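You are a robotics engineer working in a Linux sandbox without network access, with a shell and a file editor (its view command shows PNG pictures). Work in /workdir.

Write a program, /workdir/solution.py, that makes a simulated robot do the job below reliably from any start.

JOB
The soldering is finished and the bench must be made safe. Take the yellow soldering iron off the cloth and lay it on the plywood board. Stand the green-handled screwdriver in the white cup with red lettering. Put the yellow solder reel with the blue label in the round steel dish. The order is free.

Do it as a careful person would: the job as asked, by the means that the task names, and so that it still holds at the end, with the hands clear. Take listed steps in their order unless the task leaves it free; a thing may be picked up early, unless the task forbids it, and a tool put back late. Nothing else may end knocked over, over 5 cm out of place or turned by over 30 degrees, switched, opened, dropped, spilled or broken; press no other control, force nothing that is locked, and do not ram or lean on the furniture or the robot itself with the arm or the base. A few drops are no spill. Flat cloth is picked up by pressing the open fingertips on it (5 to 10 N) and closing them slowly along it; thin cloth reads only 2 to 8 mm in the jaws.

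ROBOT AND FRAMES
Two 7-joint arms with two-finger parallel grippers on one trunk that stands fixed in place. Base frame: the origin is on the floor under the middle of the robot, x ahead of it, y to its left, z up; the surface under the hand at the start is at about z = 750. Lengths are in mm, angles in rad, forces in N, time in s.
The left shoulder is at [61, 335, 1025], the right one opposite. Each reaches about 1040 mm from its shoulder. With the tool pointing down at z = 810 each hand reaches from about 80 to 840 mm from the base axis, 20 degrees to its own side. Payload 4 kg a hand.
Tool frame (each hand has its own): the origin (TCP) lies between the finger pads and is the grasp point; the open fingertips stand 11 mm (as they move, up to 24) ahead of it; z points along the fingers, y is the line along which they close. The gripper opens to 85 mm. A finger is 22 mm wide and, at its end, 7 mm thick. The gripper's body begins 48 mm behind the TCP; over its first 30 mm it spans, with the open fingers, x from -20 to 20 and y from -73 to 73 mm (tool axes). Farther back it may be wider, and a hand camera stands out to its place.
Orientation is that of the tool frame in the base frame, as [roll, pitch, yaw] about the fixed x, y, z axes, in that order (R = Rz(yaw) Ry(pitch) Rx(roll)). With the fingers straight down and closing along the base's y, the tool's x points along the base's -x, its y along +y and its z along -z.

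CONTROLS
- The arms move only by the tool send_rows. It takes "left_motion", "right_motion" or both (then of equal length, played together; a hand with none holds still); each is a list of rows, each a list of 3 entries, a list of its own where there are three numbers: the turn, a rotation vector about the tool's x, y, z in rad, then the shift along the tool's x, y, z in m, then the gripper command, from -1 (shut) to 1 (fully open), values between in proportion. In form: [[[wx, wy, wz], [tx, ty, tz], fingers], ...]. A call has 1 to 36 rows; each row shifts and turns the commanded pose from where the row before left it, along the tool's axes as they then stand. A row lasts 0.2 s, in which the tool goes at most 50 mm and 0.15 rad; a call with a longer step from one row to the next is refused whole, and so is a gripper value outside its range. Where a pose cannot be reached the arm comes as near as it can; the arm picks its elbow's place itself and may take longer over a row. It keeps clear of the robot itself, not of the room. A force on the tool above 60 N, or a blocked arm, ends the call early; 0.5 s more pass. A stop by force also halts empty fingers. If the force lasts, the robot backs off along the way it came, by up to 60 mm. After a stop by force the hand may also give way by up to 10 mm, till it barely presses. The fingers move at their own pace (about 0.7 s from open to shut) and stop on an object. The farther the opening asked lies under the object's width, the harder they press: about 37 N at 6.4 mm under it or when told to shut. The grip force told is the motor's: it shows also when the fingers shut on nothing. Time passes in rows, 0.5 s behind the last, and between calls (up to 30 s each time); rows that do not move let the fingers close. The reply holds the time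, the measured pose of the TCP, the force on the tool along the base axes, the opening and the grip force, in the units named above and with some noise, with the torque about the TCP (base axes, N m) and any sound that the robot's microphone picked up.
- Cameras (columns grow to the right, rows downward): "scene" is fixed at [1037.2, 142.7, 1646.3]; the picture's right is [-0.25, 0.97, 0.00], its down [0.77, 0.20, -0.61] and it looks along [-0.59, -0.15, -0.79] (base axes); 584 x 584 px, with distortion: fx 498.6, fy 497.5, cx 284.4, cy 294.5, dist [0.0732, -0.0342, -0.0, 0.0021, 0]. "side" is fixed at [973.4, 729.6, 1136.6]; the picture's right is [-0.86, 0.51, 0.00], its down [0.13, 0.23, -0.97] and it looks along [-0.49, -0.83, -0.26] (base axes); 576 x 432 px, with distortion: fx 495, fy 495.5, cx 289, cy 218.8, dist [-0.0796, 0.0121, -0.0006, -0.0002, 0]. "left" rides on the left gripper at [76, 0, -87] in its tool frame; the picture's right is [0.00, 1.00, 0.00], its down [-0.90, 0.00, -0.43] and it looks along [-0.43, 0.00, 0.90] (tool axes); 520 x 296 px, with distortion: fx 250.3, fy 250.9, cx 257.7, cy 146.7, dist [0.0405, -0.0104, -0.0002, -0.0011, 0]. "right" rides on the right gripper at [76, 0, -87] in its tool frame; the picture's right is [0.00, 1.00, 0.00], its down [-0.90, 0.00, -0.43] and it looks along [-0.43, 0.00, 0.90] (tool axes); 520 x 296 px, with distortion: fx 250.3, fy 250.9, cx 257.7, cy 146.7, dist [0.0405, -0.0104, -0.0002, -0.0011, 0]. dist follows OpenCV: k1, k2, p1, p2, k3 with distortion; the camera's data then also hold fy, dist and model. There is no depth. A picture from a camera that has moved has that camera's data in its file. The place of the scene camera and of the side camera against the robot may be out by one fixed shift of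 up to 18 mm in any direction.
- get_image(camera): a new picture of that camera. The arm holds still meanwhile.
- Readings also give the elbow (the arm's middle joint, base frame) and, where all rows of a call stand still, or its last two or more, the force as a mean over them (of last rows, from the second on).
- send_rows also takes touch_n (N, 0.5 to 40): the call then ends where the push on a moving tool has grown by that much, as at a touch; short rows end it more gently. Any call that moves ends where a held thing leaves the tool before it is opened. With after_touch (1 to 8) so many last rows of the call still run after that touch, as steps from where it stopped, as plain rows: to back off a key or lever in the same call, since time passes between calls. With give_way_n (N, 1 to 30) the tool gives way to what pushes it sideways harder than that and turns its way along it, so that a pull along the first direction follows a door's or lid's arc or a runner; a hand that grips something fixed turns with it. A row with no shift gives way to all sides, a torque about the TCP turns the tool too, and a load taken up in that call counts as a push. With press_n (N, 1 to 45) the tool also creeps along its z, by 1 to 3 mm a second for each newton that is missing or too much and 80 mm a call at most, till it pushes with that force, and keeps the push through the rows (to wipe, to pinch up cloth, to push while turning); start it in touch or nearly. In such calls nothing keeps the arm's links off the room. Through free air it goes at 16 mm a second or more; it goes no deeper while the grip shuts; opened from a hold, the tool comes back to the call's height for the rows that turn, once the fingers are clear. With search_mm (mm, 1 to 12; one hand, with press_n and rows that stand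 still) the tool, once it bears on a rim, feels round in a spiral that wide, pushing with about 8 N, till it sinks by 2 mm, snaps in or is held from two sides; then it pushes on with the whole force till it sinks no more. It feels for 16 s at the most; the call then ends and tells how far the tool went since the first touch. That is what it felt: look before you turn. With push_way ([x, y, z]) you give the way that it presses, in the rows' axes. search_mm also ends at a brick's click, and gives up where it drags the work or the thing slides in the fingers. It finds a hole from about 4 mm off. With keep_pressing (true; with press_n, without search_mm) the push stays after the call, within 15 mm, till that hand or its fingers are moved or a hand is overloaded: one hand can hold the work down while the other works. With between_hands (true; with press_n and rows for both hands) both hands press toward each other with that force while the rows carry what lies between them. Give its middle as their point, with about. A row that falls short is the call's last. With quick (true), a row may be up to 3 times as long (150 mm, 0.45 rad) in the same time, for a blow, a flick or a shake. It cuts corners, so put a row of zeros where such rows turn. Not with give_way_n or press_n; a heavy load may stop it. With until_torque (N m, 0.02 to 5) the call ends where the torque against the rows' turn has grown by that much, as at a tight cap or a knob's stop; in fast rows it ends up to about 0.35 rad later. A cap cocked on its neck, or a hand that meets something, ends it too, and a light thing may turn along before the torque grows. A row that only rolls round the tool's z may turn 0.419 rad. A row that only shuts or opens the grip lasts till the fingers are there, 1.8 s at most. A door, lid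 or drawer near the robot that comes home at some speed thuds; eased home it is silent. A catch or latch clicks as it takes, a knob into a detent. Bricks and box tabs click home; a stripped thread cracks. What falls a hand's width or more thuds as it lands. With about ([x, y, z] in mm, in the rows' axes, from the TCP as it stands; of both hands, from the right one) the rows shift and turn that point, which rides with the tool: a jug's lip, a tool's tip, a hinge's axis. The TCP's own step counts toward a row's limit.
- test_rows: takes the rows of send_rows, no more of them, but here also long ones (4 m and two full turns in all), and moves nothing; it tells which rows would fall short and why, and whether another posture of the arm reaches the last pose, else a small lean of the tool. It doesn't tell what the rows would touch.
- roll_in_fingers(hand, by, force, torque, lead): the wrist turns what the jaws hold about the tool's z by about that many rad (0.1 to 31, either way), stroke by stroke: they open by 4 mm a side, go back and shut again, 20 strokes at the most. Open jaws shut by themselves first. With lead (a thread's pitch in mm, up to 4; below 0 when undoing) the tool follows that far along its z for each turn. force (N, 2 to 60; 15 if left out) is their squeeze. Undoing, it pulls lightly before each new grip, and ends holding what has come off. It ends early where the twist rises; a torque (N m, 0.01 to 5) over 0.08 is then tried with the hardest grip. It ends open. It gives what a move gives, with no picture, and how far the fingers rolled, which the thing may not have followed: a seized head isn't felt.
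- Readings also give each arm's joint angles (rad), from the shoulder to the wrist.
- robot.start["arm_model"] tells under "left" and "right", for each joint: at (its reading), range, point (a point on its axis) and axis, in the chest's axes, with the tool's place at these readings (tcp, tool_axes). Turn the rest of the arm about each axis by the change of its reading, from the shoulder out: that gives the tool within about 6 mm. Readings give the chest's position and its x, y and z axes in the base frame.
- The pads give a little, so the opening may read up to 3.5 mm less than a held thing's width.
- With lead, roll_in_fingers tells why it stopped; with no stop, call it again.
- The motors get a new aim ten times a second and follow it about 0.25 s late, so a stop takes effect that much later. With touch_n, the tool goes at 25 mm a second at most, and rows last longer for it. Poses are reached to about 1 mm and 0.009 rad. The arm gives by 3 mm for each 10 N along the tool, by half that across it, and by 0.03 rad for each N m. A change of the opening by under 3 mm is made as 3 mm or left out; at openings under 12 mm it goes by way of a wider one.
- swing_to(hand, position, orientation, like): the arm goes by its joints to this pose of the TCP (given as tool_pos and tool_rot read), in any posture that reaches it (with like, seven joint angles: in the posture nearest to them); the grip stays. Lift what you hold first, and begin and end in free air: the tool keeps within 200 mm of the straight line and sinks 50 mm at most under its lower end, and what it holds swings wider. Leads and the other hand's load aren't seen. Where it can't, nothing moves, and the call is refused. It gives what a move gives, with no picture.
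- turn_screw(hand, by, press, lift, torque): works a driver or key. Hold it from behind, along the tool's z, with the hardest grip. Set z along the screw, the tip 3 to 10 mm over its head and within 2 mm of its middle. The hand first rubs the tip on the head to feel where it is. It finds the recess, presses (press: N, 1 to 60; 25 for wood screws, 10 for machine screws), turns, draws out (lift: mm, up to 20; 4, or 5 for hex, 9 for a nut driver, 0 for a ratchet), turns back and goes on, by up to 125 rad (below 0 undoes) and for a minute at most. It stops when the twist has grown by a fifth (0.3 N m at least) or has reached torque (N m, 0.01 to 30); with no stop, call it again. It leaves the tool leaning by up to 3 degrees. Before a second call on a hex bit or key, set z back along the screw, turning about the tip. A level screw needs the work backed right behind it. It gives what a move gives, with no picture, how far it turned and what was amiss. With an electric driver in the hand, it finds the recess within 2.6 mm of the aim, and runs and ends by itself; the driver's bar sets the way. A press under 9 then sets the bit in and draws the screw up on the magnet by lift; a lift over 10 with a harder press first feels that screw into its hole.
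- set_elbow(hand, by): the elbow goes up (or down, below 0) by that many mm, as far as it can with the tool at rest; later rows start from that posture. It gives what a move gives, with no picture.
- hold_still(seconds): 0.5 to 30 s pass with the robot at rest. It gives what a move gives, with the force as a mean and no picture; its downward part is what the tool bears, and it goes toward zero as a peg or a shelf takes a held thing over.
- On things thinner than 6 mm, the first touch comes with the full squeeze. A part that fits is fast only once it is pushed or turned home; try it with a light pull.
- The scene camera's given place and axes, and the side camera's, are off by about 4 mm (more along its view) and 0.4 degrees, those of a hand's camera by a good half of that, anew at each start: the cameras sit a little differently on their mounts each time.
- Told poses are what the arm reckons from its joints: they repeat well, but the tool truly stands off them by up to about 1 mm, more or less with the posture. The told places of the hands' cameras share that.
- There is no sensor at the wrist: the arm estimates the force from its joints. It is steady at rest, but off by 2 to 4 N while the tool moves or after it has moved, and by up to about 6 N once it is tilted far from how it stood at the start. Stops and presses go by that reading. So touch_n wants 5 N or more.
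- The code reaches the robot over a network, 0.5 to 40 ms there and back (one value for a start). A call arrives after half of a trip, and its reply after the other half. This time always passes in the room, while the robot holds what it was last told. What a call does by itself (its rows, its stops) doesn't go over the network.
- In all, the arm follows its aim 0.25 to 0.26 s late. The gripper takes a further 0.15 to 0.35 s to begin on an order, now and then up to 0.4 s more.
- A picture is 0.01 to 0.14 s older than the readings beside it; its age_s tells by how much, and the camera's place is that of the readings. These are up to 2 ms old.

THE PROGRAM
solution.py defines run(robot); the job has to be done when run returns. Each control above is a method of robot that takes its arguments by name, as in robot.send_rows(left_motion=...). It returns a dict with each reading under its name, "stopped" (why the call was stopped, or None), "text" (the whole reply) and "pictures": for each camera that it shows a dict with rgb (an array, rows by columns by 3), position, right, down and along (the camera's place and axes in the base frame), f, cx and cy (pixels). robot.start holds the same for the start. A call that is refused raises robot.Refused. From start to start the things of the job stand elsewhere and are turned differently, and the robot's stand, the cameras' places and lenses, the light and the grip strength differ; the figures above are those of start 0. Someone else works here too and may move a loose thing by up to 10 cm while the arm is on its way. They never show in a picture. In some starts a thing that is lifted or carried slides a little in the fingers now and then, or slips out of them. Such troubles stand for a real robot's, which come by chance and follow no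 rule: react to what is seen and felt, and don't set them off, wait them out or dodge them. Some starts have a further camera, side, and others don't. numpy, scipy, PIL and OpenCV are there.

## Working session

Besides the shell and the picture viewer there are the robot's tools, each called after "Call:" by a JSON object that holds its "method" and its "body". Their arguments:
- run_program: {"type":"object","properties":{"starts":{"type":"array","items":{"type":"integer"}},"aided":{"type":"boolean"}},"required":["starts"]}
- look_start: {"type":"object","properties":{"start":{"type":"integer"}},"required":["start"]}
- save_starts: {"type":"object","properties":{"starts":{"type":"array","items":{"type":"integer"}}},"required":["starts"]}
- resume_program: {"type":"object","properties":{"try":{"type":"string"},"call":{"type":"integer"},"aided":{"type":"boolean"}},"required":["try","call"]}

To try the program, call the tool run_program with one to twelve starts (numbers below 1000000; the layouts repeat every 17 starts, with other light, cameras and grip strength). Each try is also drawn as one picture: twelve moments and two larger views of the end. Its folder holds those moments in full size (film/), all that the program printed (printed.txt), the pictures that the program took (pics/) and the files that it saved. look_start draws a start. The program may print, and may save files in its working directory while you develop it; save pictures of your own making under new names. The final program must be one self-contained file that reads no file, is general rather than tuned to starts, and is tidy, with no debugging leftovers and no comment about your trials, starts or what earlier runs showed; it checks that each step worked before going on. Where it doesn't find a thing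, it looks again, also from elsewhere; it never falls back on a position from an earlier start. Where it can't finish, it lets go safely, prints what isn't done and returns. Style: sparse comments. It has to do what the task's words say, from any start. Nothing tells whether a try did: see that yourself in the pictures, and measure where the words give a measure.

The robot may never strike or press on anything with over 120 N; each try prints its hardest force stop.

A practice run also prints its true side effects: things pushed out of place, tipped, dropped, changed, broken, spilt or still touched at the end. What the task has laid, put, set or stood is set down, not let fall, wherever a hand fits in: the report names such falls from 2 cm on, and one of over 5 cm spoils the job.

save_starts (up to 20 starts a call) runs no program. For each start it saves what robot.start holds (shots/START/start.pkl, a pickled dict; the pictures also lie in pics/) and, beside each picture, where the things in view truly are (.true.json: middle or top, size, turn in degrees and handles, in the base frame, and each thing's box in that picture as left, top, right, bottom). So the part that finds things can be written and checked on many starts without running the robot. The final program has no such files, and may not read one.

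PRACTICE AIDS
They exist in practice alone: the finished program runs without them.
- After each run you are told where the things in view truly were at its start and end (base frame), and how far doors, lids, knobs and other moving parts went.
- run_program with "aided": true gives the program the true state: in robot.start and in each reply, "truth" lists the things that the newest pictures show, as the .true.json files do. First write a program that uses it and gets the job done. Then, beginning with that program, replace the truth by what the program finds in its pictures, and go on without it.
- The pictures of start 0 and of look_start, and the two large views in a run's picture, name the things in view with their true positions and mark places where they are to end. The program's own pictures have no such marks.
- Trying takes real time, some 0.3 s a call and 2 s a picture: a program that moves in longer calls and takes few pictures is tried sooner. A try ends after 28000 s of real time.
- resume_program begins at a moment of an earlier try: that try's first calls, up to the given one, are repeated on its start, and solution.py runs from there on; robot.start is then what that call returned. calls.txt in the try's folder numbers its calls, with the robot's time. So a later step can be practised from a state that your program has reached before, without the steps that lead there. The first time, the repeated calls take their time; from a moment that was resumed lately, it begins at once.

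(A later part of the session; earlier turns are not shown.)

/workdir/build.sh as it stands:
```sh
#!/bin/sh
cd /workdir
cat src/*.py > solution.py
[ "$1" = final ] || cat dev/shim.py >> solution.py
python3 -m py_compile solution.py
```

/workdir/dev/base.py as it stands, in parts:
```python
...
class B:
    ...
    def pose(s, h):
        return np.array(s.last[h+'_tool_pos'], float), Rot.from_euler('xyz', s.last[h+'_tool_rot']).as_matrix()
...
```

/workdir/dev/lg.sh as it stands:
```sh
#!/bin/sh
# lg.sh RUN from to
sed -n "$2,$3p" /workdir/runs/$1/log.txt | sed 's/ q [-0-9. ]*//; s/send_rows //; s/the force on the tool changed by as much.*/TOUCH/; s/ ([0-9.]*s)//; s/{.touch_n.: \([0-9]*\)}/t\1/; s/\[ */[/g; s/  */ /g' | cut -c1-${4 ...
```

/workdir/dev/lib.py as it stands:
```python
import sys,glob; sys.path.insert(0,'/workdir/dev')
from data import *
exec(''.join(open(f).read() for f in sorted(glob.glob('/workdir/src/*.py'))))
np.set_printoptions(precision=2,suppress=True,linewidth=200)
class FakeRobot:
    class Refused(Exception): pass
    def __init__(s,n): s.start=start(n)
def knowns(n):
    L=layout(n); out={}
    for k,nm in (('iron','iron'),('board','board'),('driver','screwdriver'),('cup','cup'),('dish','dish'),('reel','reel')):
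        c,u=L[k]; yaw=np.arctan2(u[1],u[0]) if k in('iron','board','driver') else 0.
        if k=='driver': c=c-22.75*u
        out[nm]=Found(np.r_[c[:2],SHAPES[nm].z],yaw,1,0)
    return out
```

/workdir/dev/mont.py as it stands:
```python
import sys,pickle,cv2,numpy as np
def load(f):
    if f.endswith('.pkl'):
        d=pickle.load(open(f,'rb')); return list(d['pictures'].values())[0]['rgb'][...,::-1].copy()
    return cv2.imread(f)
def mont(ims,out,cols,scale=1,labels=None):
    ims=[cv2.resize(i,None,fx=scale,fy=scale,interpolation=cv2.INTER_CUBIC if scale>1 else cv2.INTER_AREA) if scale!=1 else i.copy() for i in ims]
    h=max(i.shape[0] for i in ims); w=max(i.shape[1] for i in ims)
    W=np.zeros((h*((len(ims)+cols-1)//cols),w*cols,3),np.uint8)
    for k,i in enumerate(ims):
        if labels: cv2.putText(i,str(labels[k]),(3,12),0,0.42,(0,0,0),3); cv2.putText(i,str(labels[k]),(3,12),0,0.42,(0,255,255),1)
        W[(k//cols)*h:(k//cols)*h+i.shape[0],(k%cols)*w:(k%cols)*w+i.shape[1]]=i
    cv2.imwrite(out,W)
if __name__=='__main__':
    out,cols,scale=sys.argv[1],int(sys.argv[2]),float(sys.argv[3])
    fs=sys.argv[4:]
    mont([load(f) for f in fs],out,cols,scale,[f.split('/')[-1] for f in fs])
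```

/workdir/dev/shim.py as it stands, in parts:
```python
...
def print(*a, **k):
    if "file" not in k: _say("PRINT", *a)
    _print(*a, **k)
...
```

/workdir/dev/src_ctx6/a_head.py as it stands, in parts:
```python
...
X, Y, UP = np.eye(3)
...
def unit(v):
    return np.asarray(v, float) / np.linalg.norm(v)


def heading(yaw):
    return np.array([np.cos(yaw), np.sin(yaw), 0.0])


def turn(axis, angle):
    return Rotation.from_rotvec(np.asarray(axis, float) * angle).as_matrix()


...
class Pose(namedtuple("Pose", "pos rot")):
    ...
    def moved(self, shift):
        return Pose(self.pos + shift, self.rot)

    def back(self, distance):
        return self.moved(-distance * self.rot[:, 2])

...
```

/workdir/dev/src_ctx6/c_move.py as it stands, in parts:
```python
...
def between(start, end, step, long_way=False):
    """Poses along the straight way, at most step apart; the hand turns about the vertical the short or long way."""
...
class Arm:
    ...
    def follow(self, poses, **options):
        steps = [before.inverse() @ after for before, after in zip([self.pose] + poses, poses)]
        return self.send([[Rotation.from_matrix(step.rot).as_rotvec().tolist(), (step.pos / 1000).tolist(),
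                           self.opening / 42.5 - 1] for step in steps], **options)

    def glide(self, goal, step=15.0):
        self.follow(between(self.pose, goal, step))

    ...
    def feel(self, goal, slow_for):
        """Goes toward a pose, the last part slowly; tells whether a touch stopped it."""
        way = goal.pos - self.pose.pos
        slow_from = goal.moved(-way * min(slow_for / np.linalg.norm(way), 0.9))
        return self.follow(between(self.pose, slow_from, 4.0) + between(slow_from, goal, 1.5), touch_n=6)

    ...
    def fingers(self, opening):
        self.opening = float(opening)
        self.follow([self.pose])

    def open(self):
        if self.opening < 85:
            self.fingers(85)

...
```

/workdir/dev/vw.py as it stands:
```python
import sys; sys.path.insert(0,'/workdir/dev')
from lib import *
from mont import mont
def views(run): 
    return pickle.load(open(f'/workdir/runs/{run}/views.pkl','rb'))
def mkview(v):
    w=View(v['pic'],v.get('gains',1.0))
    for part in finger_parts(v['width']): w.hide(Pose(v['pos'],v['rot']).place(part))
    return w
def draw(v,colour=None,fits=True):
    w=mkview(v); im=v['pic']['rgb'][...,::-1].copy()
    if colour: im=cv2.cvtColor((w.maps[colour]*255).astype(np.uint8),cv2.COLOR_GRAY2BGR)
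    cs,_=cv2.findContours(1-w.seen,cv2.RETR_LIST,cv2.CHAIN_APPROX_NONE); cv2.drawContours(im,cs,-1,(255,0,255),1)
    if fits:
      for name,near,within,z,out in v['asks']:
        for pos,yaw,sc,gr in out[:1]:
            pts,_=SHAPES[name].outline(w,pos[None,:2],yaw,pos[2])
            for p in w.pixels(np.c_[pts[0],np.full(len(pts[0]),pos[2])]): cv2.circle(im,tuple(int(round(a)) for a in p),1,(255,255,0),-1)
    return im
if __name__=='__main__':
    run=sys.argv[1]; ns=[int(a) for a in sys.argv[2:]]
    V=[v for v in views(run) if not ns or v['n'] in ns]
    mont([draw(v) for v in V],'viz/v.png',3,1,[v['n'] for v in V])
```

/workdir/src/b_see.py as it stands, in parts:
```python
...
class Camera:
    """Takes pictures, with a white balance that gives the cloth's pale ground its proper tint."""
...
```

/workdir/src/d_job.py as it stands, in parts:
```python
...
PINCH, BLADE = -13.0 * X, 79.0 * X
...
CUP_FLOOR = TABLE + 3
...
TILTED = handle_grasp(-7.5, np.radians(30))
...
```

Call:
{"method": "run_program", "body": {"starts": [59,64,46,14,7], "aided": true}}

```text
start 59: the program ran to its end; ended at 211 s after 93 calls; force stops 0; side effects: none; picture: runs/030_start59/film.png
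truly, at the start (base frame, mm): soldering iron middle [804.0, 115.0, 762.0], turned 90.0 degrees; plywood work board middle [644.0, 30.0, 761.0], turned 90.0 degrees; green screwdriver middle [272.0, 56.0, 756.0], turned 145.0 degrees; white tool cup middle [329.0, -115.0, 803.0], turned -41.0 degrees; solder reel middle [406.0, 405.0, 763.0], turned 176.0 degrees; steel parts dish middle [373.0, 13.0, 757.0], turned -81.0 degrees; steel tweezers middle [514.0, -110.0, 754.0], turned 93.0 degrees; tweezers leg middle [520.0, -120.0, 754.0], turned to -0.0 degrees (shut 0.0, open 5.0); black board brush middle [505.0, 65.0, 758.0], turned 87.0 degrees; iron stand middle [733.0, -153.0, 792.0], turned 90.0 degrees; blue main board middle [735.0, -70.0, 751.0], turned 62.0 degrees; pale phone mid-frame middle [540.0, -330.0, 753.0], turned 95.0 degrees; brass wool middle [739.0, -153.0, 764.0], turned 90.0 degrees; red screwdriver middle [525.0, 225.0, 756.0], turned 160.0 degrees; phone battery middle [726.0, 56.0, 754.0], turned 87.0 degrees; flux tin middle [330.0, -350.0, 760.0], turned 90.0 degrees
truly, at the end (base frame, mm): soldering iron middle [641.0, 26.0, 777.0], turned 92.0 degrees; plywood work board middle [644.0, 30.0, 761.0], turned 90.0 degrees; green screwdriver middle [309.0, -93.0, 809.0], turned -50.0 degrees; white tool cup middle [329.0, -115.0, 803.0], turned -41.0 degrees; solder reel middle [382.0, 24.0, 768.0], turned 147.0 degrees; steel parts dish middle [374.0, 11.0, 757.0], turned -81.0 degrees; dark phone mid-frame middle [300.0, 450.0, 753.0], turned 90.0 degrees; flux tin middle [330.0, -350.0, 760.0], turned 90.0 degrees; white adaptor box middle [515.0, -600.0, 780.0], turned 86.0 degrees; red glue box middle [625.0, 410.0,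 810.0], turned 95.0 degrees; pale phone mid-frame middle [540.0, -330.0, 753.0], turned 95.0 degrees
truly, parts that move: tweezers leg turns from 0 (shut) to 5 (open) degrees: -0 at the start, -0 to -0 on the way, -0 at the end; counter drawer slides from 0 (shut) to 250 (open) mm: 0 at the start, 0 to 0 on the way, 0 at the end
All three things are in their places.

start 64: the program ran to its end; ended at 248 s after 114 calls; force stops 0; side effects: none; picture: runs/030_start64/film.png
truly, at the start (base frame, mm): soldering iron middle [804.0, 165.0, 762.0], turned 90.0 degrees; plywood work board middle [644.0, 80.0, 761.0], turned 90.0 degrees; green screwdriver middle [255.0, 131.0, 756.0], turned 124.0 degrees; white tool cup middle [259.0, -21.0, 803.0], turned -117.0 degrees; solder reel middle [448.0, 517.0, 763.0], turned 168.0 degrees; steel parts dish middle [291.0, 307.0, 757.0], turned -24.0 degrees; steel tweezers middle [514.0, -60.0, 754.0], turned 93.0 degrees; tweezers leg middle [520.0, -70.0, 754.0], turned to -0.0 degrees (shut 0.0, open 5.0); black board brush middle [505.0, 115.0, 758.0], turned 87.0 degrees; red glue box middle [625.0, 460.0, 810.0], turned 95.0 degrees; dark phone mid-frame middle [300.0, 500.0, 753.0], turned 90.0 degrees; red screwdriver middle [525.0, 275.0, 756.0], turned 160.0 degrees
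truly, at the end (base frame, mm): soldering iron middle [644.0, 78.0, 778.0], turned 90.0 degrees; plywood work board middle [644.0, 80.0, 761.0], turned 90.0 degrees; green screwdriver middle [233.0, -7.0, 809.0], turned -29.0 degrees; white tool cup middle [259.0, -21.0, 803.0], turned -117.0 degrees; solder reel middle [304.0, 316.0, 768.0], turned 123.0 degrees; steel parts dish middle [292.0, 308.0, 757.0], turned -24.0 degrees; dark phone mid-frame middle [300.0, 500.0, 753.0], turned 90.0 degrees; white adaptor box middle [515.0, -550.0, 780.0], turned 86.0 degrees; flux tin middle [330.0, -300.0, 760.0], turned 90.0 degrees; red glue box middle [625.0, 460.0, 810.0], turned 95.0 degrees
truly, parts that move: tweezers leg turns from 0 (shut) to 5 (open) degrees: -0 at the start, -0 to -0 on the way, -0 at the end
All three things are in their places.

start 46: the program ran to its end; ended at 293 s after 136 calls; force stops 0; side effects: none; picture: runs/030_start46/film.png
truly, at the start (base frame, mm): soldering iron middle [804.0, 165.0, 762.0], turned 90.0 degrees; plywood work board middle [644.0, 80.0, 761.0], turned 90.0 degrees; green screwdriver middle [456.0, -134.0, 756.0], turned 70.0 degrees; white tool cup middle [310.0, -101.0, 803.0], turned -117.0 degrees; solder reel middle [249.0, 176.0, 763.0], turned 138.0 degrees; steel parts dish middle [429.0, 361.0, 757.0], turned 131.0 degrees; steel tweezers middle [514.0, -60.0, 754.0], turned 93.0 degrees; tweezers leg middle [520.0, -70.0, 754.0], turned to -0.0 degrees (shut 0.0, open 5.0); pale phone mid-frame middle [540.0, -280.0, 753.0], turned 95.0 degrees; flux tin middle [330.0, -300.0, 760.0], turned 90.0 degrees; black board brush middle [505.0, 115.0, 758.0], turned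 87.0 degrees; iron stand middle [733.0, -103.0, 792.0], turned 90.0 degrees; brass wool middle [739.0, -103.0, 764.0], turned 90.0 degrees
truly, at the end (base frame, mm): soldering iron middle [641.0, 68.0, 777.0], turned 90.0 degrees; plywood work board middle [644.0, 80.0, 761.0], turned 90.0 degrees; green screwdriver middle [285.0, -120.0, 809.0], turned 56.0 degrees; white tool cup middle [310.0, -101.0, 803.0], turned -117.0 degrees; solder reel middle [447.0, 363.0, 768.0], turned 80.0 degrees; steel parts dish middle [432.0, 366.0, 757.0], turned 131.0 degrees; dark phone mid-frame middle [300.0, 500.0, 753.0], turned 90.0 degrees; white adaptor box middle [515.0, -550.0, 780.0], turned 86.0 degrees; flux tin middle [330.0, -300.0, 760.0], turned 90.0 degrees; red glue box middle [625.0, 460.0, 810.0], turned 95.0 degrees
truly, parts that move: tweezers leg turns from 0 (shut) to 5 (open) degrees: -0 at the start, -0 to -0 on the way, -0 at the end
All three things are in their places.

start 14: the program ran to its end; ended at 319 s after 154 calls; force stops 0; side effects: none; picture: runs/030_start14/film.png
truly, at the start (base frame, mm): soldering iron middle [804.0, 115.0, 762.0], turned 90.0 degrees; plywood work board middle [644.0, 30.0, 761.0], turned 90.0 degrees; green screwdriver middle [442.0, -189.0, 756.0], turned -83.0 degrees; white tool cup middle [263.0, -123.0, 803.0], turned 94.0 degrees; solder reel middle [279.0, 174.0, 763.0], turned 160.0 degrees; steel parts dish middle [413.0, 225.0, 757.0], turned -103.0 degrees; red screwdriver middle [525.0, 225.0, 756.0], turned 160.0 degrees; red glue box middle [625.0, 410.0, 810.0], turned 95.0 degrees; black board brush middle [505.0, 65.0, 758.0], turned 87.0 degrees;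 red tool kit box middle [640.0, 402.0, 771.0], turned 84.0 degrees; small green sensor board middle [722.0, 111.0, 757.0], turned 100.0 degrees; white usb cable middle [674.0, 440.0, 754.0]; dark phone mid-frame middle [300.0, 450.0, 753.0], turned 90.0 degrees; opened white phone middle [728.0, 84.0, 753.0], turned 86.0 degrees; white charger middle [754.0, 388.0, 762.0], turned 180.0 degrees; phone battery middle [726.0, 56.0, 754.0], turned 87.0 degrees
truly, at the end (base frame, mm): soldering iron middle [641.0, 21.0, 777.0], turned 90.0 degrees; plywood work board middle [644.0, 30.0, 761.0], turned 90.0 degrees; green screwdriver middle [236.0, -113.0, 809.0], turned -8.0 degrees; white tool cup middle [263.0, -123.0, 803.0], turned 94.0 degrees; solder reel middle [419.0, 238.0, 768.0], turned 159.0 degrees; steel parts dish middle [414.0, 224.0, 757.0], turned -103.0 degrees; dark phone mid-frame middle [300.0, 450.0, 753.0], turned 90.0 degrees; flux tin middle [330.0, -350.0, 760.0], turned 90.0 degrees; white adaptor box middle [515.0, -600.0, 780.0], turned 86.0 degrees; red glue box middle [625.0, 410.0, 810.0], turned 95.0 degrees; pale phone mid-frame middle [540.0, -330.0, 753.0], turned 95.0 degrees
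truly, parts that move: tweezers leg turns from 0 (shut) to 5 (open) degrees: -0 at the start, -0 to -0 on the way, -0 at the end
lay_iron: it slipped out of the fingers
put_reel: the reel has moved
stand_screwdriver: it slipped out of the fingers
All three things are in their places.

start 7: the program ran to its end; ended at 245 s after 112 calls; force stops 0; side effects: none; picture: runs/030_start7/film.png
truly, at the start (base frame, mm): soldering iron middle [804.0, 115.0, 762.0], turned 90.0 degrees; plywood work board middle [644.0, 30.0, 761.0], turned 90.0 degrees; green screwdriver middle [283.0, -217.0, 756.0], turned -150.0 degrees; white tool cup middle [391.0, -113.0, 803.0], turned 90.0 degrees; solder reel middle [372.0, 243.0, 763.0], turned -126.0 degrees; steel parts dish middle [355.0, 141.0, 757.0], turned -172.0 degrees; steel tweezers middle [514.0, -110.0, 754.0], turned 93.0 degrees; tweezers leg middle [520.0, -120.0, 754.0], turned to -0.0 degrees (shut 0.0, open 5.0); black board brush middle [505.0, 65.0, 758.0], turned 87.0 degrees; pale phone mid-frame middle [540.0, -330.0, 753.0], turned 95.0 degrees; iron stand middle [733.0, -153.0, 792.0], turned 90.0 degrees; flux tin middle [330.0, -350.0, 760.0], turned 90.0 degrees
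truly, at the end (base frame, mm): soldering iron middle [643.0, 25.0, 778.0], turned 91.0 degrees; plywood work board middle [644.0, 30.0, 761.0], turned 90.0 degrees; green screwdriver middle [369.0, -132.0, 809.0], turned 22.0 degrees; white tool cup middle [391.0, -113.0, 803.0], turned 90.0 degrees; solder reel middle [343.0, 151.0, 768.0], turned -128.0 degrees; steel parts dish middle [355.0, 141.0, 757.0], turned -172.0 degrees; dark phone mid-frame middle [300.0, 450.0, 753.0], turned 90.0 degrees; flux tin middle [330.0, -350.0, 760.0], turned 90.0 degrees; white adaptor box middle [515.0, -600.0, 780.0], turned 86.0 degrees; red glue box middle [625.0, 410.0, 810.0], turned 95.0 degrees; pale phone mid-frame middle [540.0, -330.0, 753.0], turned 95.0 degrees
truly, parts that move: tweezers leg turns from 0 (shut) to 5 (open) degrees: -0 at the start, -0 to -0 on the way, -0 at the end
All three things are in their places.
```

```bash
cd /workdir && for r in 029_start57 029_start61; do echo == $r; grep -n "TRUE.*screwdriver\|inhand\|see.* cup\|touch_n" runs/$r/log.txt | tail -22 | cut -c1-210; tail -12 runs/$r/log.txt | cut -c1-200; done; ls runs/029_start57 runs/029_start57/film
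```

```text
== 029_start57
108: 166.3 #73 send_rows right 20 {'touch_n': 6} [394.8 156.2 773.5] F [-1.1 -1.7  1.7] w 26.0 q 0.83 0.96 -0.26 1.27 0.26 0.94 -1.23 stopped in row 17 (right hand): the force on the tool changed by as much as 
112: 174.3 #78 send_rows right 20 {'touch_n': 6} [397.2 155.3 774.5] F [-0.8 -0.9  2.7] w 13.9 q 0.86 0.95 -0.19 1.27 0.19 0.94 -1.43 stopped in row 16 (right hand): the force on the tool changed by as much as 
117: 182.6 #83 TRUE screwdriver[375, 162, 756]@160t9
118: 182.6    see 83 cup [ 293.9 -241.7]@0 s0.99 g1.0 (0.1s)
125: 200.6 #90 send_rows right 14 {'touch_n': 8} [436.  139.2 815.8] F [-0.5 -0.9  1.2] w 36.3 q 0.50 1.17 -0.51 0.85 -0.01 1.41 2.01 
127: 201.9 #92 send_rows right 3 {'touch_n': 8} [431.3 141.3 804.9] F [ 1.8 -1.6  1.3] w 36.3 q 0.50 1.17 -0.50 0.89 -0.01 1.37 2.01 
128: 206.5 #93 send_rows right 21 {'touch_n': 6} [415.1 147.3 775.2] F [-0.2 -0.5  2.2] w 36.9 q 0.51 1.20 -0.51 0.95 -0.00 1.28 2.01 stopped in row 20 (right hand): the force on the tool changed by as much as 
132: 216.7 #98 TRUE screwdriver[296, -182, 938]@97t85
133: 216.7    inhand 98 droop 0 [26.4 -0.1 37.6] [26.8 -0.4 39.3]
134: 216.7    see 98 cup [ 292.6 -240.1]@0 s0.95 g0.7 (0.1s)
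136: 218.6 #100 TRUE screwdriver[291, -225, 924]@99t85
137: 218.6    inhand 100 droop 0 [26.4 -0.1 37.6] [27.  -0.8 39. ]
138: 218.6    see 100 cup [ 292.8 -240. ]@0 s0.99 g0.6 (0.1s)
139: 222.3 #101 send_rows right 14 {'touch_n': 8} [ 293.4 -247.3  912.1] F [2.3 0.3 0.7] w 14.3 q 0.98 0.61 0.04 1.99 0.48 1.37 0.33 
140: 222.3 #102 TRUE screwdriver[293, -262, 867]@99t85
141: 222.3    inhand 102 droop 0 [26.4 -0.1 37.6] [27.2 -0.5 38.9]
142: 222.3    see 102 cup [ 292.2 -241.6]@0 s0.73 g0.4 (0.1s)
143: 224.7 #103 send_rows right 7 {'touch_n': 8} [ 291.8 -251.9  882.5] F [ 0.5 -0.1  1.5] w 14.3 q 0.99 0.68 0.04 2.02 0.50 1.29 0.27 
144: 228.4 #104 send_rows right 23 {'touch_n': 6} [ 292.2 -250.3  854.7] F [2.2 0.4 1.5] w 14.3 q 0.99 0.74 0.06 2.02 0.49 1.22 0.27 stopped in row 16 (right hand): the force on the tool changed by as much as w
149: 231.7 #107 TRUE screwdriver[287, -238, 795]@-123t86
150: 231.7    see 107 cup [ 292.1 -245.7]@0 s0.36 g-0.1 (0.1s)
153: 237.9    see 110 cup [ 293.2 -240.9]@0 s0.96 g1.0 (0.1s)
 231.7 == -> stand_screwdriver 
 231.7 == screwdriver_is_in_cup
 231.7 #107 TRUE screwdriver[287, -238, 795]@-123t86
 231.7    see 107 cup [ 292.1 -245.7]@0 s0.36 g-0.1 (0.1s)
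 233.7 #108 send_rows right 1  [ 292.  -170.   914.9] F [ 2.3 -0.7 -0.2] w 85.2 q 1.06 0.70 0.02 1.76 0.40 1.53 0.33 
 237.9 #109 send_rows right 18  [ 271.4 -252.1 1022.8] F [-0.3  0.4 -0.4] w 85.2 q 0.74 -0.19 0.31 2.10 0.07 1.23 0.05 
 237.9    see 110 cup [ 293.2 -240.9]@0 s0.96 g1.0 (0.1s)
 237.9 == -> screwdriver_is_in_cup True
 237.9 == park
 242.0 #111 swing_to right 0  [ 329.7 -480.3 1110.1] F [-0.6  0.4  0.5] w 85.2 q -0.29 -0.02 0.22 1.67 -0.00 1.49 -1.06 
 242.0 == -> park 
 242.0 PRINT All three things are in their places.
== 029_start61
70: 127.5 #47 send_rows right 3 {'touch_n': 8} [362.  135.3 814.8] F [-0.4 -1.1  0.7] w 76.5 q 0.71 0.88 -0.52 1.40 0.47 0.99 -1.86 
71: 129.5 #48 send_rows right 7 {'touch_n': 8} [361.5 135.7 783.2] F [-0.5 -0.6 -0.5] w 76.5 q 0.73 0.93 -0.50 1.42 0.51 0.93 -1.89 
83: 141.9 #57 send_rows right 15 {'touch_n': 6} [402.5 -91.7 789.2] F [ 0.3 -1.7  0.2] w 51.6 q 0.26 0.71 -0.52 1.93 0.56 0.65 -1.66 stopped in row 12 (right hand): the force on the tool changed by as much as w
96: 150.4    see 64 cup [ 432.2 -225.7]@0 s0.86 g1.1 (0.1s)
106: 170.1 #71 send_rows right 14 {'touch_n': 8} [359.3 -38.8 815.6] F [ 1.1 -1.6  0.8] w 36.0 q 0.11 0.68 -0.39 2.01 -0.55 0.56 2.07 
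108: 171.4 #73 send_rows right 3 {'touch_n': 8} [358.3 -33.5 803.9] F [ 1.5 -1.8 -0.9] w 36.0 q 0.14 0.71 -0.38 2.01 -0.57 0.54 2.10 
109: 175.5 #74 send_rows right 20 {'touch_n': 6} [350.3 -18.3 775.1] F [-1.1 -2.3  0.5] w 36.0 q 0.17 0.79 -0.40 2.02 -0.58 0.45 2.10 stopped in row 18 (right hand): the force on the tool changed by as much as 
114: 187.5 #80 TRUE screwdriver[465, -277, 936]@92t90
115: 187.5    inhand 80 droop 0 [29.   0.  38.6] [26.3 -1.  38.7]
116: 187.5    see 80 cup [ 434.  -231.9]@0 s0.84 g-0.0 (0.1s)
118: 189.2 #82 TRUE screwdriver[440, -242, 927]@48t90
119: 189.2    inhand 82 droop 0 [28.6  0.  38.4] [27.  -0.6 39.2]
120: 189.2    see 82 cup [ 433.5 -231. ]@0 s0.81 g0.1 (0.0s)
121: 192.9 #83 send_rows right 14 {'touch_n': 8} [ 428.4 -221.8  913.6] F [ 1.5 -2.  -0.7] w 14.0 q 0.01 0.78 0.37 1.65 -0.79 1.64 -0.36 
122: 192.9 #84 TRUE screwdriver[421, -208, 869]@54t90
123: 192.9    inhand 84 droop 0 [29.   0.  38.6] [26.5 -0.3 39.2]
124: 192.9    see 84 cup [ 434.1 -232. ]@0 s0.66 g-0.7 (0.1s)
125: 195.1 #85 send_rows right 6 {'touch_n': 8} [ 428.3 -222.1  884.6] F [ 1.7 -1.   0.1] w 14.0 q 0.02 0.83 0.38 1.66 -0.80 1.60 -0.32 
126: 199.2 #86 send_rows right 22 {'touch_n': 6} [ 428.3 -221.   854.6] F [ 2.3 -1.2 -0.3] w 14.0 q 0.01 0.89 0.36 1.66 -0.82 1.55 -0.27 stopped in row 18 (right hand): the force on the tool changed by as much 
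131: 202.4 #89 TRUE screwdriver[430, -226, 795]@119t134
132: 202.4    see 89 cup [ 433. -232.]@0 s0.76 g-1.5 (0.1s)
135: 207.8    see 92 cup [ 432.9 -226.3]@0 s0.74 g1.1 (0.1s)
 202.4 == -> stand_screwdriver 
 202.4 == screwdriver_is_in_cup
 202.4 #89 TRUE screwdriver[430, -226, 795]@119t134
 202.4    see 89 cup [ 433. -232.]@0 s0.76 g-1.5 (0.1s)
 204.2 #90 send_rows right 1  [ 468.2 -290.3  914. ] F [ 1.3 -0.8 -0.7] w 85.2 q -0.11 0.88 0.39 1.41 -0.74 1.79 -0.36 
 207.8 #91 send_rows right 15  [ 412.5 -218.5 1023.5] F [ 0.7 -1.9 -2.3] w 85.2 q 0.61 0.17 0.37 1.75 -0.06 1.23 -0.73 
 207.8    see 92 cup [ 432.9 -226.3]@0 s0.74 g1.1 (0.1s)
 207.8 == -> screwdriver_is_in_cup True
 207.8 == park
 211.5 #93 swing_to right 0  [ 329.7 -479.9 1109.9] F [ 0.7 -2.  -0.1] w 85.2 q -0.23 -0.02 0.28 1.67 0.01 1.49 -1.06 
 211.5 == -> park 
 211.5 PRINT All three things are in their places.
runs/029_start57:
calls.txt
film
film.png
log.txt
pics
printed.txt
solution.py
views.pkl

runs/029_start57/film:
00_0s.png
01_23s.png
02_39s.png
03_62s.png
04_73s.png
05_92s.png
06_110s.png
07_133s.png
08_150s.png
09_183s.png
10_206s.png
11_242s.png
```

```bash
cd /workdir && cat dev/resume_shim.py; sed -n 98,112p runs/029_start57/calls.txt | cut -c1-200; python3 - <<'EOF'
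import pickle
V=pickle.load(open('/workdir/runs/029_start57/views.pkl','rb'))
for v in V[-3:]:
    for t in v['truth']:
        if t['name'] in('green screwdriver','white tool cup'): print(v['n'],t)
EOF
```

```text
def _ci(self, robot, name): self.robot, self.name, self.gains = robot, name, np.ones(3)
Camera.__init__ = _ci
STEPS[:] = STEPS[2:]
98 216.8 s get_image
99 218.6 s send_rows
100 218.6 s get_image
101 222.3 s send_rows
102 222.3 s get_image
103 224.7 s send_rows
104 228.4 s send_rows
105 229.6 s send_rows
106 231.7 s send_rows
107 231.7 s get_image
108 233.7 s send_rows
109 237.9 s send_rows
110 237.9 s get_image
111 242.0 s swing_to
102 {'name': 'green screwdriver', 'centre': [293.0, -262.0, 867.0], 'size': [112.0, 16.0, 16.0], 'yaw': 99.0, 'tilt': 85, 'foot_top_z': [811.0, 924.0]}
102 {'name': 'white tool cup', 'centre': [293.0, -241.0, 803.0], 'size': [96.0, 94.0, 105.0], 'yaw': -104.0, 'tilt': 0, 'foot_top_z': [750.0, 855.0]}
107 {'name': 'green screwdriver', 'centre': [287.0, -238.0, 795.0], 'size': [112.0, 16.0, 16.0], 'yaw': -123.0, 'tilt': 86, 'foot_top_z': [748.0, 843.0]}
107 {'name': 'white tool cup', 'centre': [293.0, -241.0, 803.0], 'size': [96.0, 94.0, 105.0], 'yaw': -104.0, 'tilt': 0, 'foot_top_z': [750.0, 855.0]}
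110 {'name': 'green screwdriver', 'centre': [287.0, -238.0, 795.0], 'size': [112.0, 16.0, 16.0], 'yaw': -123.0, 'tilt': 86, 'foot_top_z': [748.0, 843.0]}
110 {'name': 'white tool cup', 'centre': [293.0, -241.0, 803.0], 'size': [96.0, 94.0, 105.0], 'yaw': -104.0, 'tilt': 0, 'foot_top_z': [750.0, 855.0]}
```

```bash
cd /workdir && cat > dev/rel_test.py <<'EOF'

def _ci(self, robot, name): self.robot, self.name, self.gains = robot, name, np.ones(3)
Camera.__init__ = _ci
def run(robot):
    arm = Arm(robot, SIDE); arm.opening = 0.0
    def tell(tag):
        rep = robot.get_image(camera=SIDE)
        t = [t for t in rep["truth"] if t["name"] == "green screwdriver"]
        print(tag, arm.pose.pos.round(1), arm.width, t and (t[0]["centre"], t[0]["yaw"], t[0]["tilt"], t[0]["foot_top_z"]))
    tell("start"); print(arm.pose.rot.round(2))
    arm.fingers(arm.width + SLACK); tell("open")
    for _ in range(2):
        robot.hold_still(seconds=0.5); tell("wait")
    for _ in range(5):
        arm.follow([arm.pose.back(7.5)]); tell("back")
    arm.glide(arm.pose.back(60)); tell("away")
EOF
cat src/a_head.py src/b_see.py src/c_move.py src/d_job.py > solution.py; printf '\nSIDE,SLACK="right",7\n' >> solution.py; cat dev/rel_test.py >> solution.py
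```

```text
(no output)
```

Call:
{"method": "resume_program", "body": {"try": "029_start57", "call": 104, "aided": true}}

```text
start 57: the program ran to its end; ended at 237 s after 19 calls; force stops 0; side effects: none; picture: runs/031_start57/film.png
truly, at the start (base frame, mm): soldering iron middle [804.0, 115.0, 762.0], turned 90.0 degrees; plywood work board middle [644.0, 30.0, 761.0], turned 90.0 degrees; green screwdriver middle [372.0, 158.0, 756.0], turned 175.0 degrees; white tool cup middle [293.0, -241.0, 803.0], turned -104.0 degrees; solder reel middle [271.0, 94.0, 763.0], turned -86.0 degrees; steel parts dish middle [390.0, 34.0, 757.0], turned 70.0 degrees; red screwdriver middle [525.0, 225.0, 756.0], turned 160.0 degrees; steel tweezers middle [514.0, -110.0, 754.0], turned 93.0 degrees; tweezers leg middle [520.0, -120.0, 754.0], turned to -0.0 degrees (shut 0.0, open 5.0); black board brush middle [505.0, 65.0, 758.0], turned 87.0 degrees; flux tin middle [330.0, -350.0, 760.0], turned 90.0 degrees; pale phone mid-frame middle [540.0, -330.0, 753.0], turned 95.0 degrees; red glue box middle [625.0, 410.0, 810.0], turned 95.0 degrees; dark phone mid-frame middle [300.0, 450.0, 753.0], turned 90.0 degrees; red tool kit box middle [640.0, 402.0, 771.0], turned 84.0 degrees
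truly, at the end (base frame, mm): soldering iron middle [642.0, 24.0, 778.0], turned 91.0 degrees; plywood work board middle [644.0, 30.0, 761.0], turned 90.0 degrees; green screwdriver middle [289.0, -239.0, 795.0], turned -127.0 degrees; white tool cup middle [293.0, -241.0, 803.0], turned -104.0 degrees; solder reel middle [376.0, 38.0, 768.0], turned -107.0 degrees; steel parts dish middle [391.0, 33.0, 757.0], turned 69.0 degrees; flux tin middle [330.0, -350.0, 760.0], turned 90.0 degrees; steel tweezers middle [514.0, -110.0, 754.0], turned 93.0 degrees; tweezers leg middle [520.0, -120.0, 754.0], turned to -0.0 degrees (shut 0.0, open 5.0); pale phone mid-frame middle [540.0, -330.0, 753.0], turned 95.0 degrees; dark phone mid-frame middle [300.0, 450.0, 753.0], turned 90.0 degrees; black board brush middle [505.0, 65.0, 758.0], turned 87.0 degrees; red glue box middle [625.0, 410.0, 810.0], turned 95.0 degrees
truly, parts that move: tweezers leg turns from 0 (shut) to 5 (open) degrees: -0 at the start, -0 to -0 on the way, -0 at the end
start [ 292.2 -250.3  854.8] 14.3 ([292.0, -265.0, 810.0], 98.0, 85, [753.0, 866.0])
[[-0.   1.  -0. ]
 [ 0.6 -0.  -0.8]
 [-0.8 -0.  -0.6]]
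open [ 292.2 -250.3  854.8] 21.1 ([294.0, -270.0, 809.0], 108.0, 79, [752.0, 866.0])
wait [ 292.2 -250.3  854.8] 21.1 ([294.0, -270.0, 809.0], 108.0, 79, [752.0, 866.0])
wait [ 292.2 -250.3  854.8] 21.1 ([294.0, -270.0, 809.0], 108.0, 79, [752.0, 866.0])
back [ 292.2 -244.5  859.9] 20.8 ([300.0, -269.0, 809.0], 135.0, 80, [752.0, 866.0])
back [ 292.1 -237.7  863.3] 21.1 ([306.0, -263.0, 808.0], 166.0, 85, [751.0, 865.0])
back [ 292.6 -231.9  868.4] 21.1 ([289.0, -239.0, 795.0], -127.0, 125, [747.0, 843.0])
back [ 291.6 -226.1  872.8] 21.1 ([289.0, -239.0, 795.0], -127.0, 125, [747.0, 843.0])
back [ 292.  -220.3  877.6] 21.1 ([289.0, -239.0, 795.0], -127.0, 125, [747.0, 843.0])
away [ 292.  -171.5  913.9] 21.1 ([289.0, -239.0, 795.0], -127.0, 125, [747.0, 843.0])
```

```bash
cd /workdir && cat > dev/rel_test2.py <<'EOF'

def _ci(self, robot, name): self.robot, self.name, self.gains = robot, name, np.ones(3)
Camera.__init__ = _ci
def run(robot):
    arm = Arm(robot, SIDE); arm.opening = 0.0
    def truth(name="green screwdriver"):
        rep = robot.get_image(camera=SIDE)
        t = [t for t in rep["truth"] if t["name"] == name]
        return t and t[0]
    def tell(tag):
        t = truth()
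        print(tag, arm.pose.pos.round(1), arm.width, t and (t["centre"], t["yaw"], t["tilt"], t["foot_top_z"]))
    tell("start")
    cup = np.array(truth("white tool cup")["centre"])
    back = -unit(arm.pose.rot[:, 2] * [1, 1, 0]); yaw = np.arctan2(back[1], back[0])
    rot = turn(UP, yaw) @ turn(Y, np.pi / 2 - np.radians(LEAN))
    goal = Pose(np.r_[cup[:2], CUP_FLOOR] + E * heading(yaw) + SIDEWAYS * heading(yaw + np.pi / 2) - rot @ BLADE, rot) @ TILTED
    arm.glide(goal.moved(UP * 40), 8.0); tell("over")
    print(arm.feel(goal.moved(-UP * 12), 26), goal.pos.round(1)); tell("down")
    arm.fingers(arm.width + SLACK); tell("open")
    arm.follow(between(arm.pose, arm.pose.back(30), 8.0) + between(arm.pose.back(30), arm.pose.back(100), 20.0)); tell("away")
    for _ in range(3):
        robot.hold_still(seconds=20); tell("wait")
EOF
cat > dev/mk.sh <<'EOF'
#!/bin/bash
cd /workdir; cat src/a_head.py src/b_see.py src/c_move.py src/d_job.py > solution.py; printf '\n%s\n' "$2" >> solution.py; cat dev/$1 >> solution.py
EOF
chmod +x dev/mk.sh; dev/mk.sh rel_test2.py 'SIDE,SLACK,LEAN,E,SIDEWAYS="right",7,17,1,0'
```

```text
(no output)
```

Call:
{"method": "resume_program", "body": {"try": "029_start57", "call": 102, "aided": true}}

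```text
start 57: the program ran to its end; ended at 293 s after 16 calls; force stops 0; side effects: none; picture: runs/032_start57/film.png
truly, at the start (base frame, mm): soldering iron middle [804.0, 115.0, 762.0], turned 90.0 degrees; plywood work board middle [644.0, 30.0, 761.0], turned 90.0 degrees; green screwdriver middle [372.0, 158.0, 756.0], turned 175.0 degrees; white tool cup middle [293.0, -241.0, 803.0], turned -104.0 degrees; solder reel middle [271.0, 94.0, 763.0], turned -86.0 degrees; steel parts dish middle [390.0, 34.0, 757.0], turned 70.0 degrees; red screwdriver middle [525.0, 225.0, 756.0], turned 160.0 degrees; steel tweezers middle [514.0, -110.0, 754.0], turned 93.0 degrees; tweezers leg middle [520.0, -120.0, 754.0], turned to -0.0 degrees (shut 0.0, open 5.0); black board brush middle [505.0, 65.0, 758.0], turned 87.0 degrees; flux tin middle [330.0, -350.0, 760.0], turned 90.0 degrees; pale phone mid-frame middle [540.0, -330.0, 753.0], turned 95.0 degrees; red glue box middle [625.0, 410.0, 810.0], turned 95.0 degrees; dark phone mid-frame middle [300.0, 450.0, 753.0], turned 90.0 degrees; red tool kit box middle [640.0, 402.0, 771.0], turned 84.0 degrees
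truly, at the end (base frame, mm): soldering iron middle [642.0, 24.0, 778.0], turned 91.0 degrees; plywood work board middle [644.0, 30.0, 761.0], turned 90.0 degrees; green screwdriver middle [292.0, -240.0, 795.0], turned 95.0 degrees; white tool cup middle [293.0, -241.0, 803.0], turned -104.0 degrees; solder reel middle [376.0, 38.0, 768.0], turned -107.0 degrees; steel parts dish middle [391.0, 33.0, 757.0], turned 69.0 degrees; flux tin middle [330.0, -350.0, 760.0], turned 90.0 degrees; steel tweezers middle [514.0, -110.0, 754.0], turned 93.0 degrees; tweezers leg middle [520.0, -120.0, 754.0], turned to -0.0 degrees (shut 0.0, open 5.0); pale phone mid-frame middle [540.0, -330.0, 753.0], turned 95.0 degrees; dark phone mid-frame middle [300.0, 450.0, 753.0], turned 90.0 degrees; black board brush middle [505.0, 65.0, 758.0], turned 87.0 degrees; red glue box middle [625.0, 410.0, 810.0], turned 95.0 degrees
truly, parts that move: tweezers leg turns from 0 (shut) to 5 (open) degrees: -0 at the start, -0 to -0 on the way, -0 at the end
start [ 293.4 -247.6  912.2] 14.3 ([293.0, -262.0, 867.0], 99.0, 85, [811.0, 924.0])
over [ 293.1 -249.3  894. ] 14.3 ([293.0, -256.0, 847.0], 92.0, 75, [791.0, 903.0])
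True [ 293.1 -249.9  853.3]
down [ 293.3 -250.2  854.8] 14.3 ([293.0, -256.0, 808.0], 92.0, 74, [752.0, 864.0])
open [ 293.2 -250.3  854.9] 21.1 ([292.0, -240.0, 795.0], 95.0, 47, [749.0, 841.0])
away [ 292.2 -182.2  928.1] 20.8 ([292.0, -240.0, 795.0], 95.0, 47, [749.0, 841.0])
wait [ 292.2 -182.2  928.1] 20.8 ([292.0, -240.0, 795.0], 95.0, 47, [749.0, 841.0])
wait [ 292.2 -182.2  928.1] 20.8 ([292.0, -240.0, 795.0], 95.0, 47, [749.0, 841.0])
wait [ 292.2 -182.2  928.1] 20.8 ([292.0, -240.0, 795.0], 95.0, 47, [749.0, 841.0])
```

```bash
cd /workdir && sed -i 's/for _ in range(3):/for _ in range(1):/' dev/rel_test2.py && dev/mk.sh rel_test2.py 'SIDE,SLACK,LEAN,E,SIDEWAYS="right",7,12,-11,0'; python3 - <<'EOF'
import pickle,glob,numpy as np,sys
sys.path.insert(0,'/workdir/dev')
for f in sorted(glob.glob('/workdir/runs/0[23]*/views.pkl')):
    V=pickle.load(open(f,'rb'))
    rows=[]
    for v in V:
        tr={t['name']:t for t in v['truth'] or []}
        s,c=tr.get('green screwdriver'),tr.get('white tool cup')
        if s and c: rows.append((v,s,c))
    held=[r for r in rows if 850<r[1]['centre'][2]<885 and r[0]['width']<17]
    end=[r for r in rows if 790<r[1]['centre'][2]<815 and r[0]['width']>17]
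    if held and end:
        v,s,c=held[-1]; back=-v['rot'][:2,2]; yaw=np.arctan2(back[1],back[0]); u=np.array([np.cos(yaw),np.sin(yaw)]); n=np.array([-u[1],u[0]])
        s2=end[-1][1]; d0=np.subtract(s['centre'],c['centre'])[:2]; d=np.subtract(s2['centre'],c['centre'])[:2]
        w=lambda a:(a+180)%360-180
        print(f.split('/')[-2],'held',round(d0@u),round(d0@n),'yaw',round(w(s['yaw']-np.degrees(yaw))),'t',s['tilt'],'w',v['width'],'| end',round(d@u),round(d@n),s2['centre'][2],'yaw',round(w(s2['yaw']-np.degrees(yaw))),'t',s2['tilt'])
EOF
```

```text
024_start56 held -18 3 yaw 0 t 77 w 14.4 | end 0 4 795.0 yaw -1 t 47
025_start14 held -32 -2 yaw 23 t 85 w 14.5 | end -3 5 795.0 yaw 155 t 130
025_start16 held -22 2 yaw -10 t 86 w 14.3 | end -30 1 809.0 yaw 4 t 80
025_start41 held -23 0 yaw -10 t 93 w 14.4 | end -29 2 809.0 yaw -12 t 99
025_start46 held -33 -4 yaw 0 t 85 w 14.0 | end -28 -3 808.0 yaw 2 t 74
026_start47 held -30 -2 yaw 14 t 92 w 14.1 | end -30 -3 809.0 yaw 14 t 94
027_start56 held -25 3 yaw -22 t 94 w 14.0 | end -30 4 809.0 yaw -21 t 98
029_start57 held -21 0 yaw 9 t 85 w 14.3 | end 3 6 795.0 yaw 147 t 86
029_start58 held -22 -2 yaw 1 t 87 w 14.0 | end -28 1 809.0 yaw 0 t 84
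029_start59 held -24 3 yaw -21 t 85 w 14.3 | end -29 4 809.0 yaw -21 t 80
029_start60 held -22 2 yaw -6 t 86 w 13.9 | end -29 2 809.0 yaw -5 t 82
029_start61 held -19 4 yaw 114 t 90 w 14.0 | end 1 3 795.0 yaw 179 t 134
029_start62 held -23 -2 yaw -7 t 86 w 14.4 | end -30 1 809.0 yaw -4 t 79
029_start63 held -18 1 yaw 1 t 87 w 14.0 | end -28 2 809.0 yaw -4 t 78
029_start64 held -24 0 yaw -2 t 85 w 14.1 | end -29 0 809.0 yaw 1 t 79
029_start65 held -22 3 yaw -25 t 87 w 14.4 | end -28 6 809.0 yaw -26 t 83
029_start66 held -26 3 yaw -1 t 94 w 13.9 | end -30 2 809.0 yaw 0 t 100
030_start14 held -20 -2 yaw 14 t 92 w 13.9 | end -28 -5 809.0 yaw 21 t 95
030_start46 held -27 -1 yaw 22 t 85 w 14.4 | end -31 -4 809.0 yaw 26 t 81
030_start59 held -24 1 yaw -15 t 85 w 14.1 | end -30 1 809.0 yaw -5 t 79
030_start64 held -26 0 yaw 3 t 85 w 14.4 | end -30 -1 809.0 yaw 1 t 80
030_start7 held -25 1 yaw -22 t 86 w 14.1 | end -29 2 809.0 yaw -23 t 80
```

Call:
{"method": "resume_program", "body": {"try": "029_start57", "call": 102, "aided": true}}

```text
start 57: the program ran to its end; ended at 252 s after 12 calls; force stops 0; side effects: none; picture: runs/033_start57/film.png
truly, at the start (base frame, mm): soldering iron middle [804.0, 115.0, 762.0], turned 90.0 degrees; plywood work board middle [644.0, 30.0, 761.0], turned 90.0 degrees; green screwdriver middle [372.0, 158.0, 756.0], turned 175.0 degrees; white tool cup middle [293.0, -241.0, 803.0], turned -104.0 degrees; solder reel middle [271.0, 94.0, 763.0], turned -86.0 degrees; steel parts dish middle [390.0, 34.0, 757.0], turned 70.0 degrees; red screwdriver middle [525.0, 225.0, 756.0], turned 160.0 degrees; steel tweezers middle [514.0, -110.0, 754.0], turned 93.0 degrees; tweezers leg middle [520.0, -120.0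, 754.0], turned to -0.0 degrees (shut 0.0, open 5.0); black board brush middle [505.0, 65.0, 758.0], turned 87.0 degrees; flux tin middle [330.0, -350.0, 760.0], turned 90.0 degrees; pale phone mid-frame middle [540.0, -330.0, 753.0], turned 95.0 degrees; red glue box middle [625.0, 410.0, 810.0], turned 95.0 degrees; dark phone mid-frame middle [300.0, 450.0, 753.0], turned 90.0 degrees; red tool kit box middle [640.0, 402.0, 771.0], turned 84.0 degrees
truly, at the end (base frame, mm): soldering iron middle [642.0, 24.0, 778.0], turned 91.0 degrees; plywood work board middle [644.0, 30.0, 761.0], turned 90.0 degrees; green screwdriver middle [293.0, -268.0, 809.0], turned 93.0 degrees; white tool cup middle [293.0, -241.0, 803.0], turned -104.0 degrees; solder reel middle [376.0, 38.0, 768.0], turned -107.0 degrees; steel parts dish middle [391.0, 33.0, 757.0], turned 69.0 degrees; flux tin middle [330.0, -350.0, 760.0], turned 90.0 degrees; steel tweezers middle [514.0, -110.0, 754.0], turned 93.0 degrees; tweezers leg middle [520.0, -120.0, 754.0], turned to -0.0 degrees (shut 0.0, open 5.0); pale phone mid-frame middle [540.0, -330.0, 753.0], turned 95.0 degrees; dark phone mid-frame middle [300.0, 450.0, 753.0], turned 90.0 degrees; black board brush middle [505.0, 65.0, 758.0], turned 87.0 degrees; red glue box middle [625.0, 410.0, 810.0], turned 95.0 degrees
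truly, parts that move: tweezers leg turns from 0 (shut) to 5 (open) degrees: -0 at the start, -0 to -0 on the way, -0 at the end
start [ 293.3 -247.4  912.2] 14.3 ([293.0, -262.0, 867.0], 99.0, 85, [811.0, 924.0])
over [ 292.5 -252.9  894.1] 14.3 ([292.0, -264.0, 848.0], 94.0, 80, [791.0, 905.0])
True [ 293.1 -253.2  853.8]
down [ 293.5 -253.6  855.1] 14.3 ([293.0, -264.0, 809.0], 92.0, 79, [752.0, 866.0])
open [ 292.9 -252.8  855. ] 21.1 ([293.0, -268.0, 809.0], 93.0, 77, [752.0, 865.0])
away [ 292.6 -178.2  922.8] 21.1 ([293.0, -268.0, 809.0], 93.0, 77, [752.0, 865.0])
wait [ 292.6 -178.2  922.8] 21.1 ([293.0, -268.0, 809.0], 93.0, 77, [752.0, 865.0])
```

```bash
cd /workdir && ./build.sh && cat > dev/t.py <<'EOF'
import sys,time; sys.path.insert(0,'/workdir/dev')
from vw import *
V={v['n']:v for v in views('029_start61')}
for n in (80,82,84):
    v=V[n]; print(n,np.degrees(np.arccos(-v['rot'][2,2])),v['rot'][:,1],[ (t['centre'],t['yaw'],t['tilt'],t['foot_top_z']) for t in v['truth'] if t['name'] in('green screwdriver','white tool cup')])
ns=[n for n in V if 66<n<93]
mont([draw(V[n]) for n in ns],'viz/v.png',3,1,ns)
EOF
python3 dev/t.py; dev/lg.sh 029_start61 96 116 200
```

```text
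80 53.57247277624559 [-0.86 -0.5   0.  ] [([465.0, -277.0, 936.0], 92.0, 90, [880.0, 992.0]), ([427.0, -227.0, 803.0], -30.0, 0, [750.0, 855.0])]
82 53.39994111890596 [-0.87 -0.5  -0.  ] [([440.0, -242.0, 927.0], 48.0, 90, [871.0, 983.0]), ([427.0, -227.0, 803.0], -30.0, 0, [750.0, 855.0])]
84 53.39994111890596 [-0.87 -0.5  -0.  ] [([421.0, -208.0, 869.0], 54.0, 90, [813.0, 925.0]), ([427.0, -227.0, 803.0], -30.0, 0, [750.0, 855.0])]
 150.4 see 64 cup [432.2 -225.7]@0 s0.86 g1.1
 150.4 see fixed screwdriver [349.1 -1.9]@114 s0.87 g0.9 [777.5 122.6]@49 s0.39 g0.2 [697.8 -492.8]@118 s0.33 g0.3
 150.4 see 4 screwdriver [349.9 -3.2]@116 s0.90 g-0.0 [211.2 64.4]@18 s0.17 g-1.7
 150.4 see 5 screwdriver [348.8 1.6]@114 s0.72 g-2.2 [723.7 -496.5]@-20 s0.32 g-0.2
 155.2 #65 right 9 [329.5 9.2 924.3] F [0.3 -1.5 -1.1] w 85.2
 155.2 see 66 screwdriver [351.2 0.9]@116 s1.00 g-0.1
 161.4 #67 right 27 [384.2 -66.7 872.6] F [1.4 -0.6 0.3] w 85.2
 165.2 #68 set_elbow right 0 {'by': 206.59611553058357} [383.7 -66.8 872.4] F [0.2 -2.1 -0.8] w 85.2
 166.7 #69 right 1 [383.9 -66.8 872.5] F [0.2 -2.1 -0.9] w 36.0
 166.7 see 70 screwdriver [341.6 -0.6]@116 s0.99 g0.0
 170.1 #71 right 14 t8 [359.3 -38.8 815.6] F [1.1 -1.6 0.8] w 36.0
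 170.1 see 72 screwdriver [342.2 -1.8]@116 s1.00 g0.1
 171.4 #73 right 3 t8 [358.3 -33.5 803.9] F [1.5 -1.8 -0.9] w 36.0
 175.5 #74 right 20 t6 [350.3 -18.3 775.1] F [-1.1 -2.3 0.5] w 36.0stopped in row 18 (right hand): TOUCH
 176.9 #76 right 1 [350.7 -18.1 776.2] F [2. -0.9 2.8] w 14.0
 178.4 #77 right 5 [347. -11.1 810.2] F [0.2 -1.8 -2.9] w 14.0
 186.2 #78 right 36 [459.5 -263.1 971.5] F [1.8 -0.6 -0.9] w 14.0
 187.5 #79 right 4 [472.1 -290.8 980.1] F [1.6 -1.4 -1.1] w 14.0
 187.5 #80 TRUE screwdriver[465, -277, 936]@92t90
 187.5 inhand 80 droop 0 [29. 0. 38.6] [26.3 -1. 38.7]
 187.5 see 80 cup [434. -231.9]@0 s0.84 g-0.0
```

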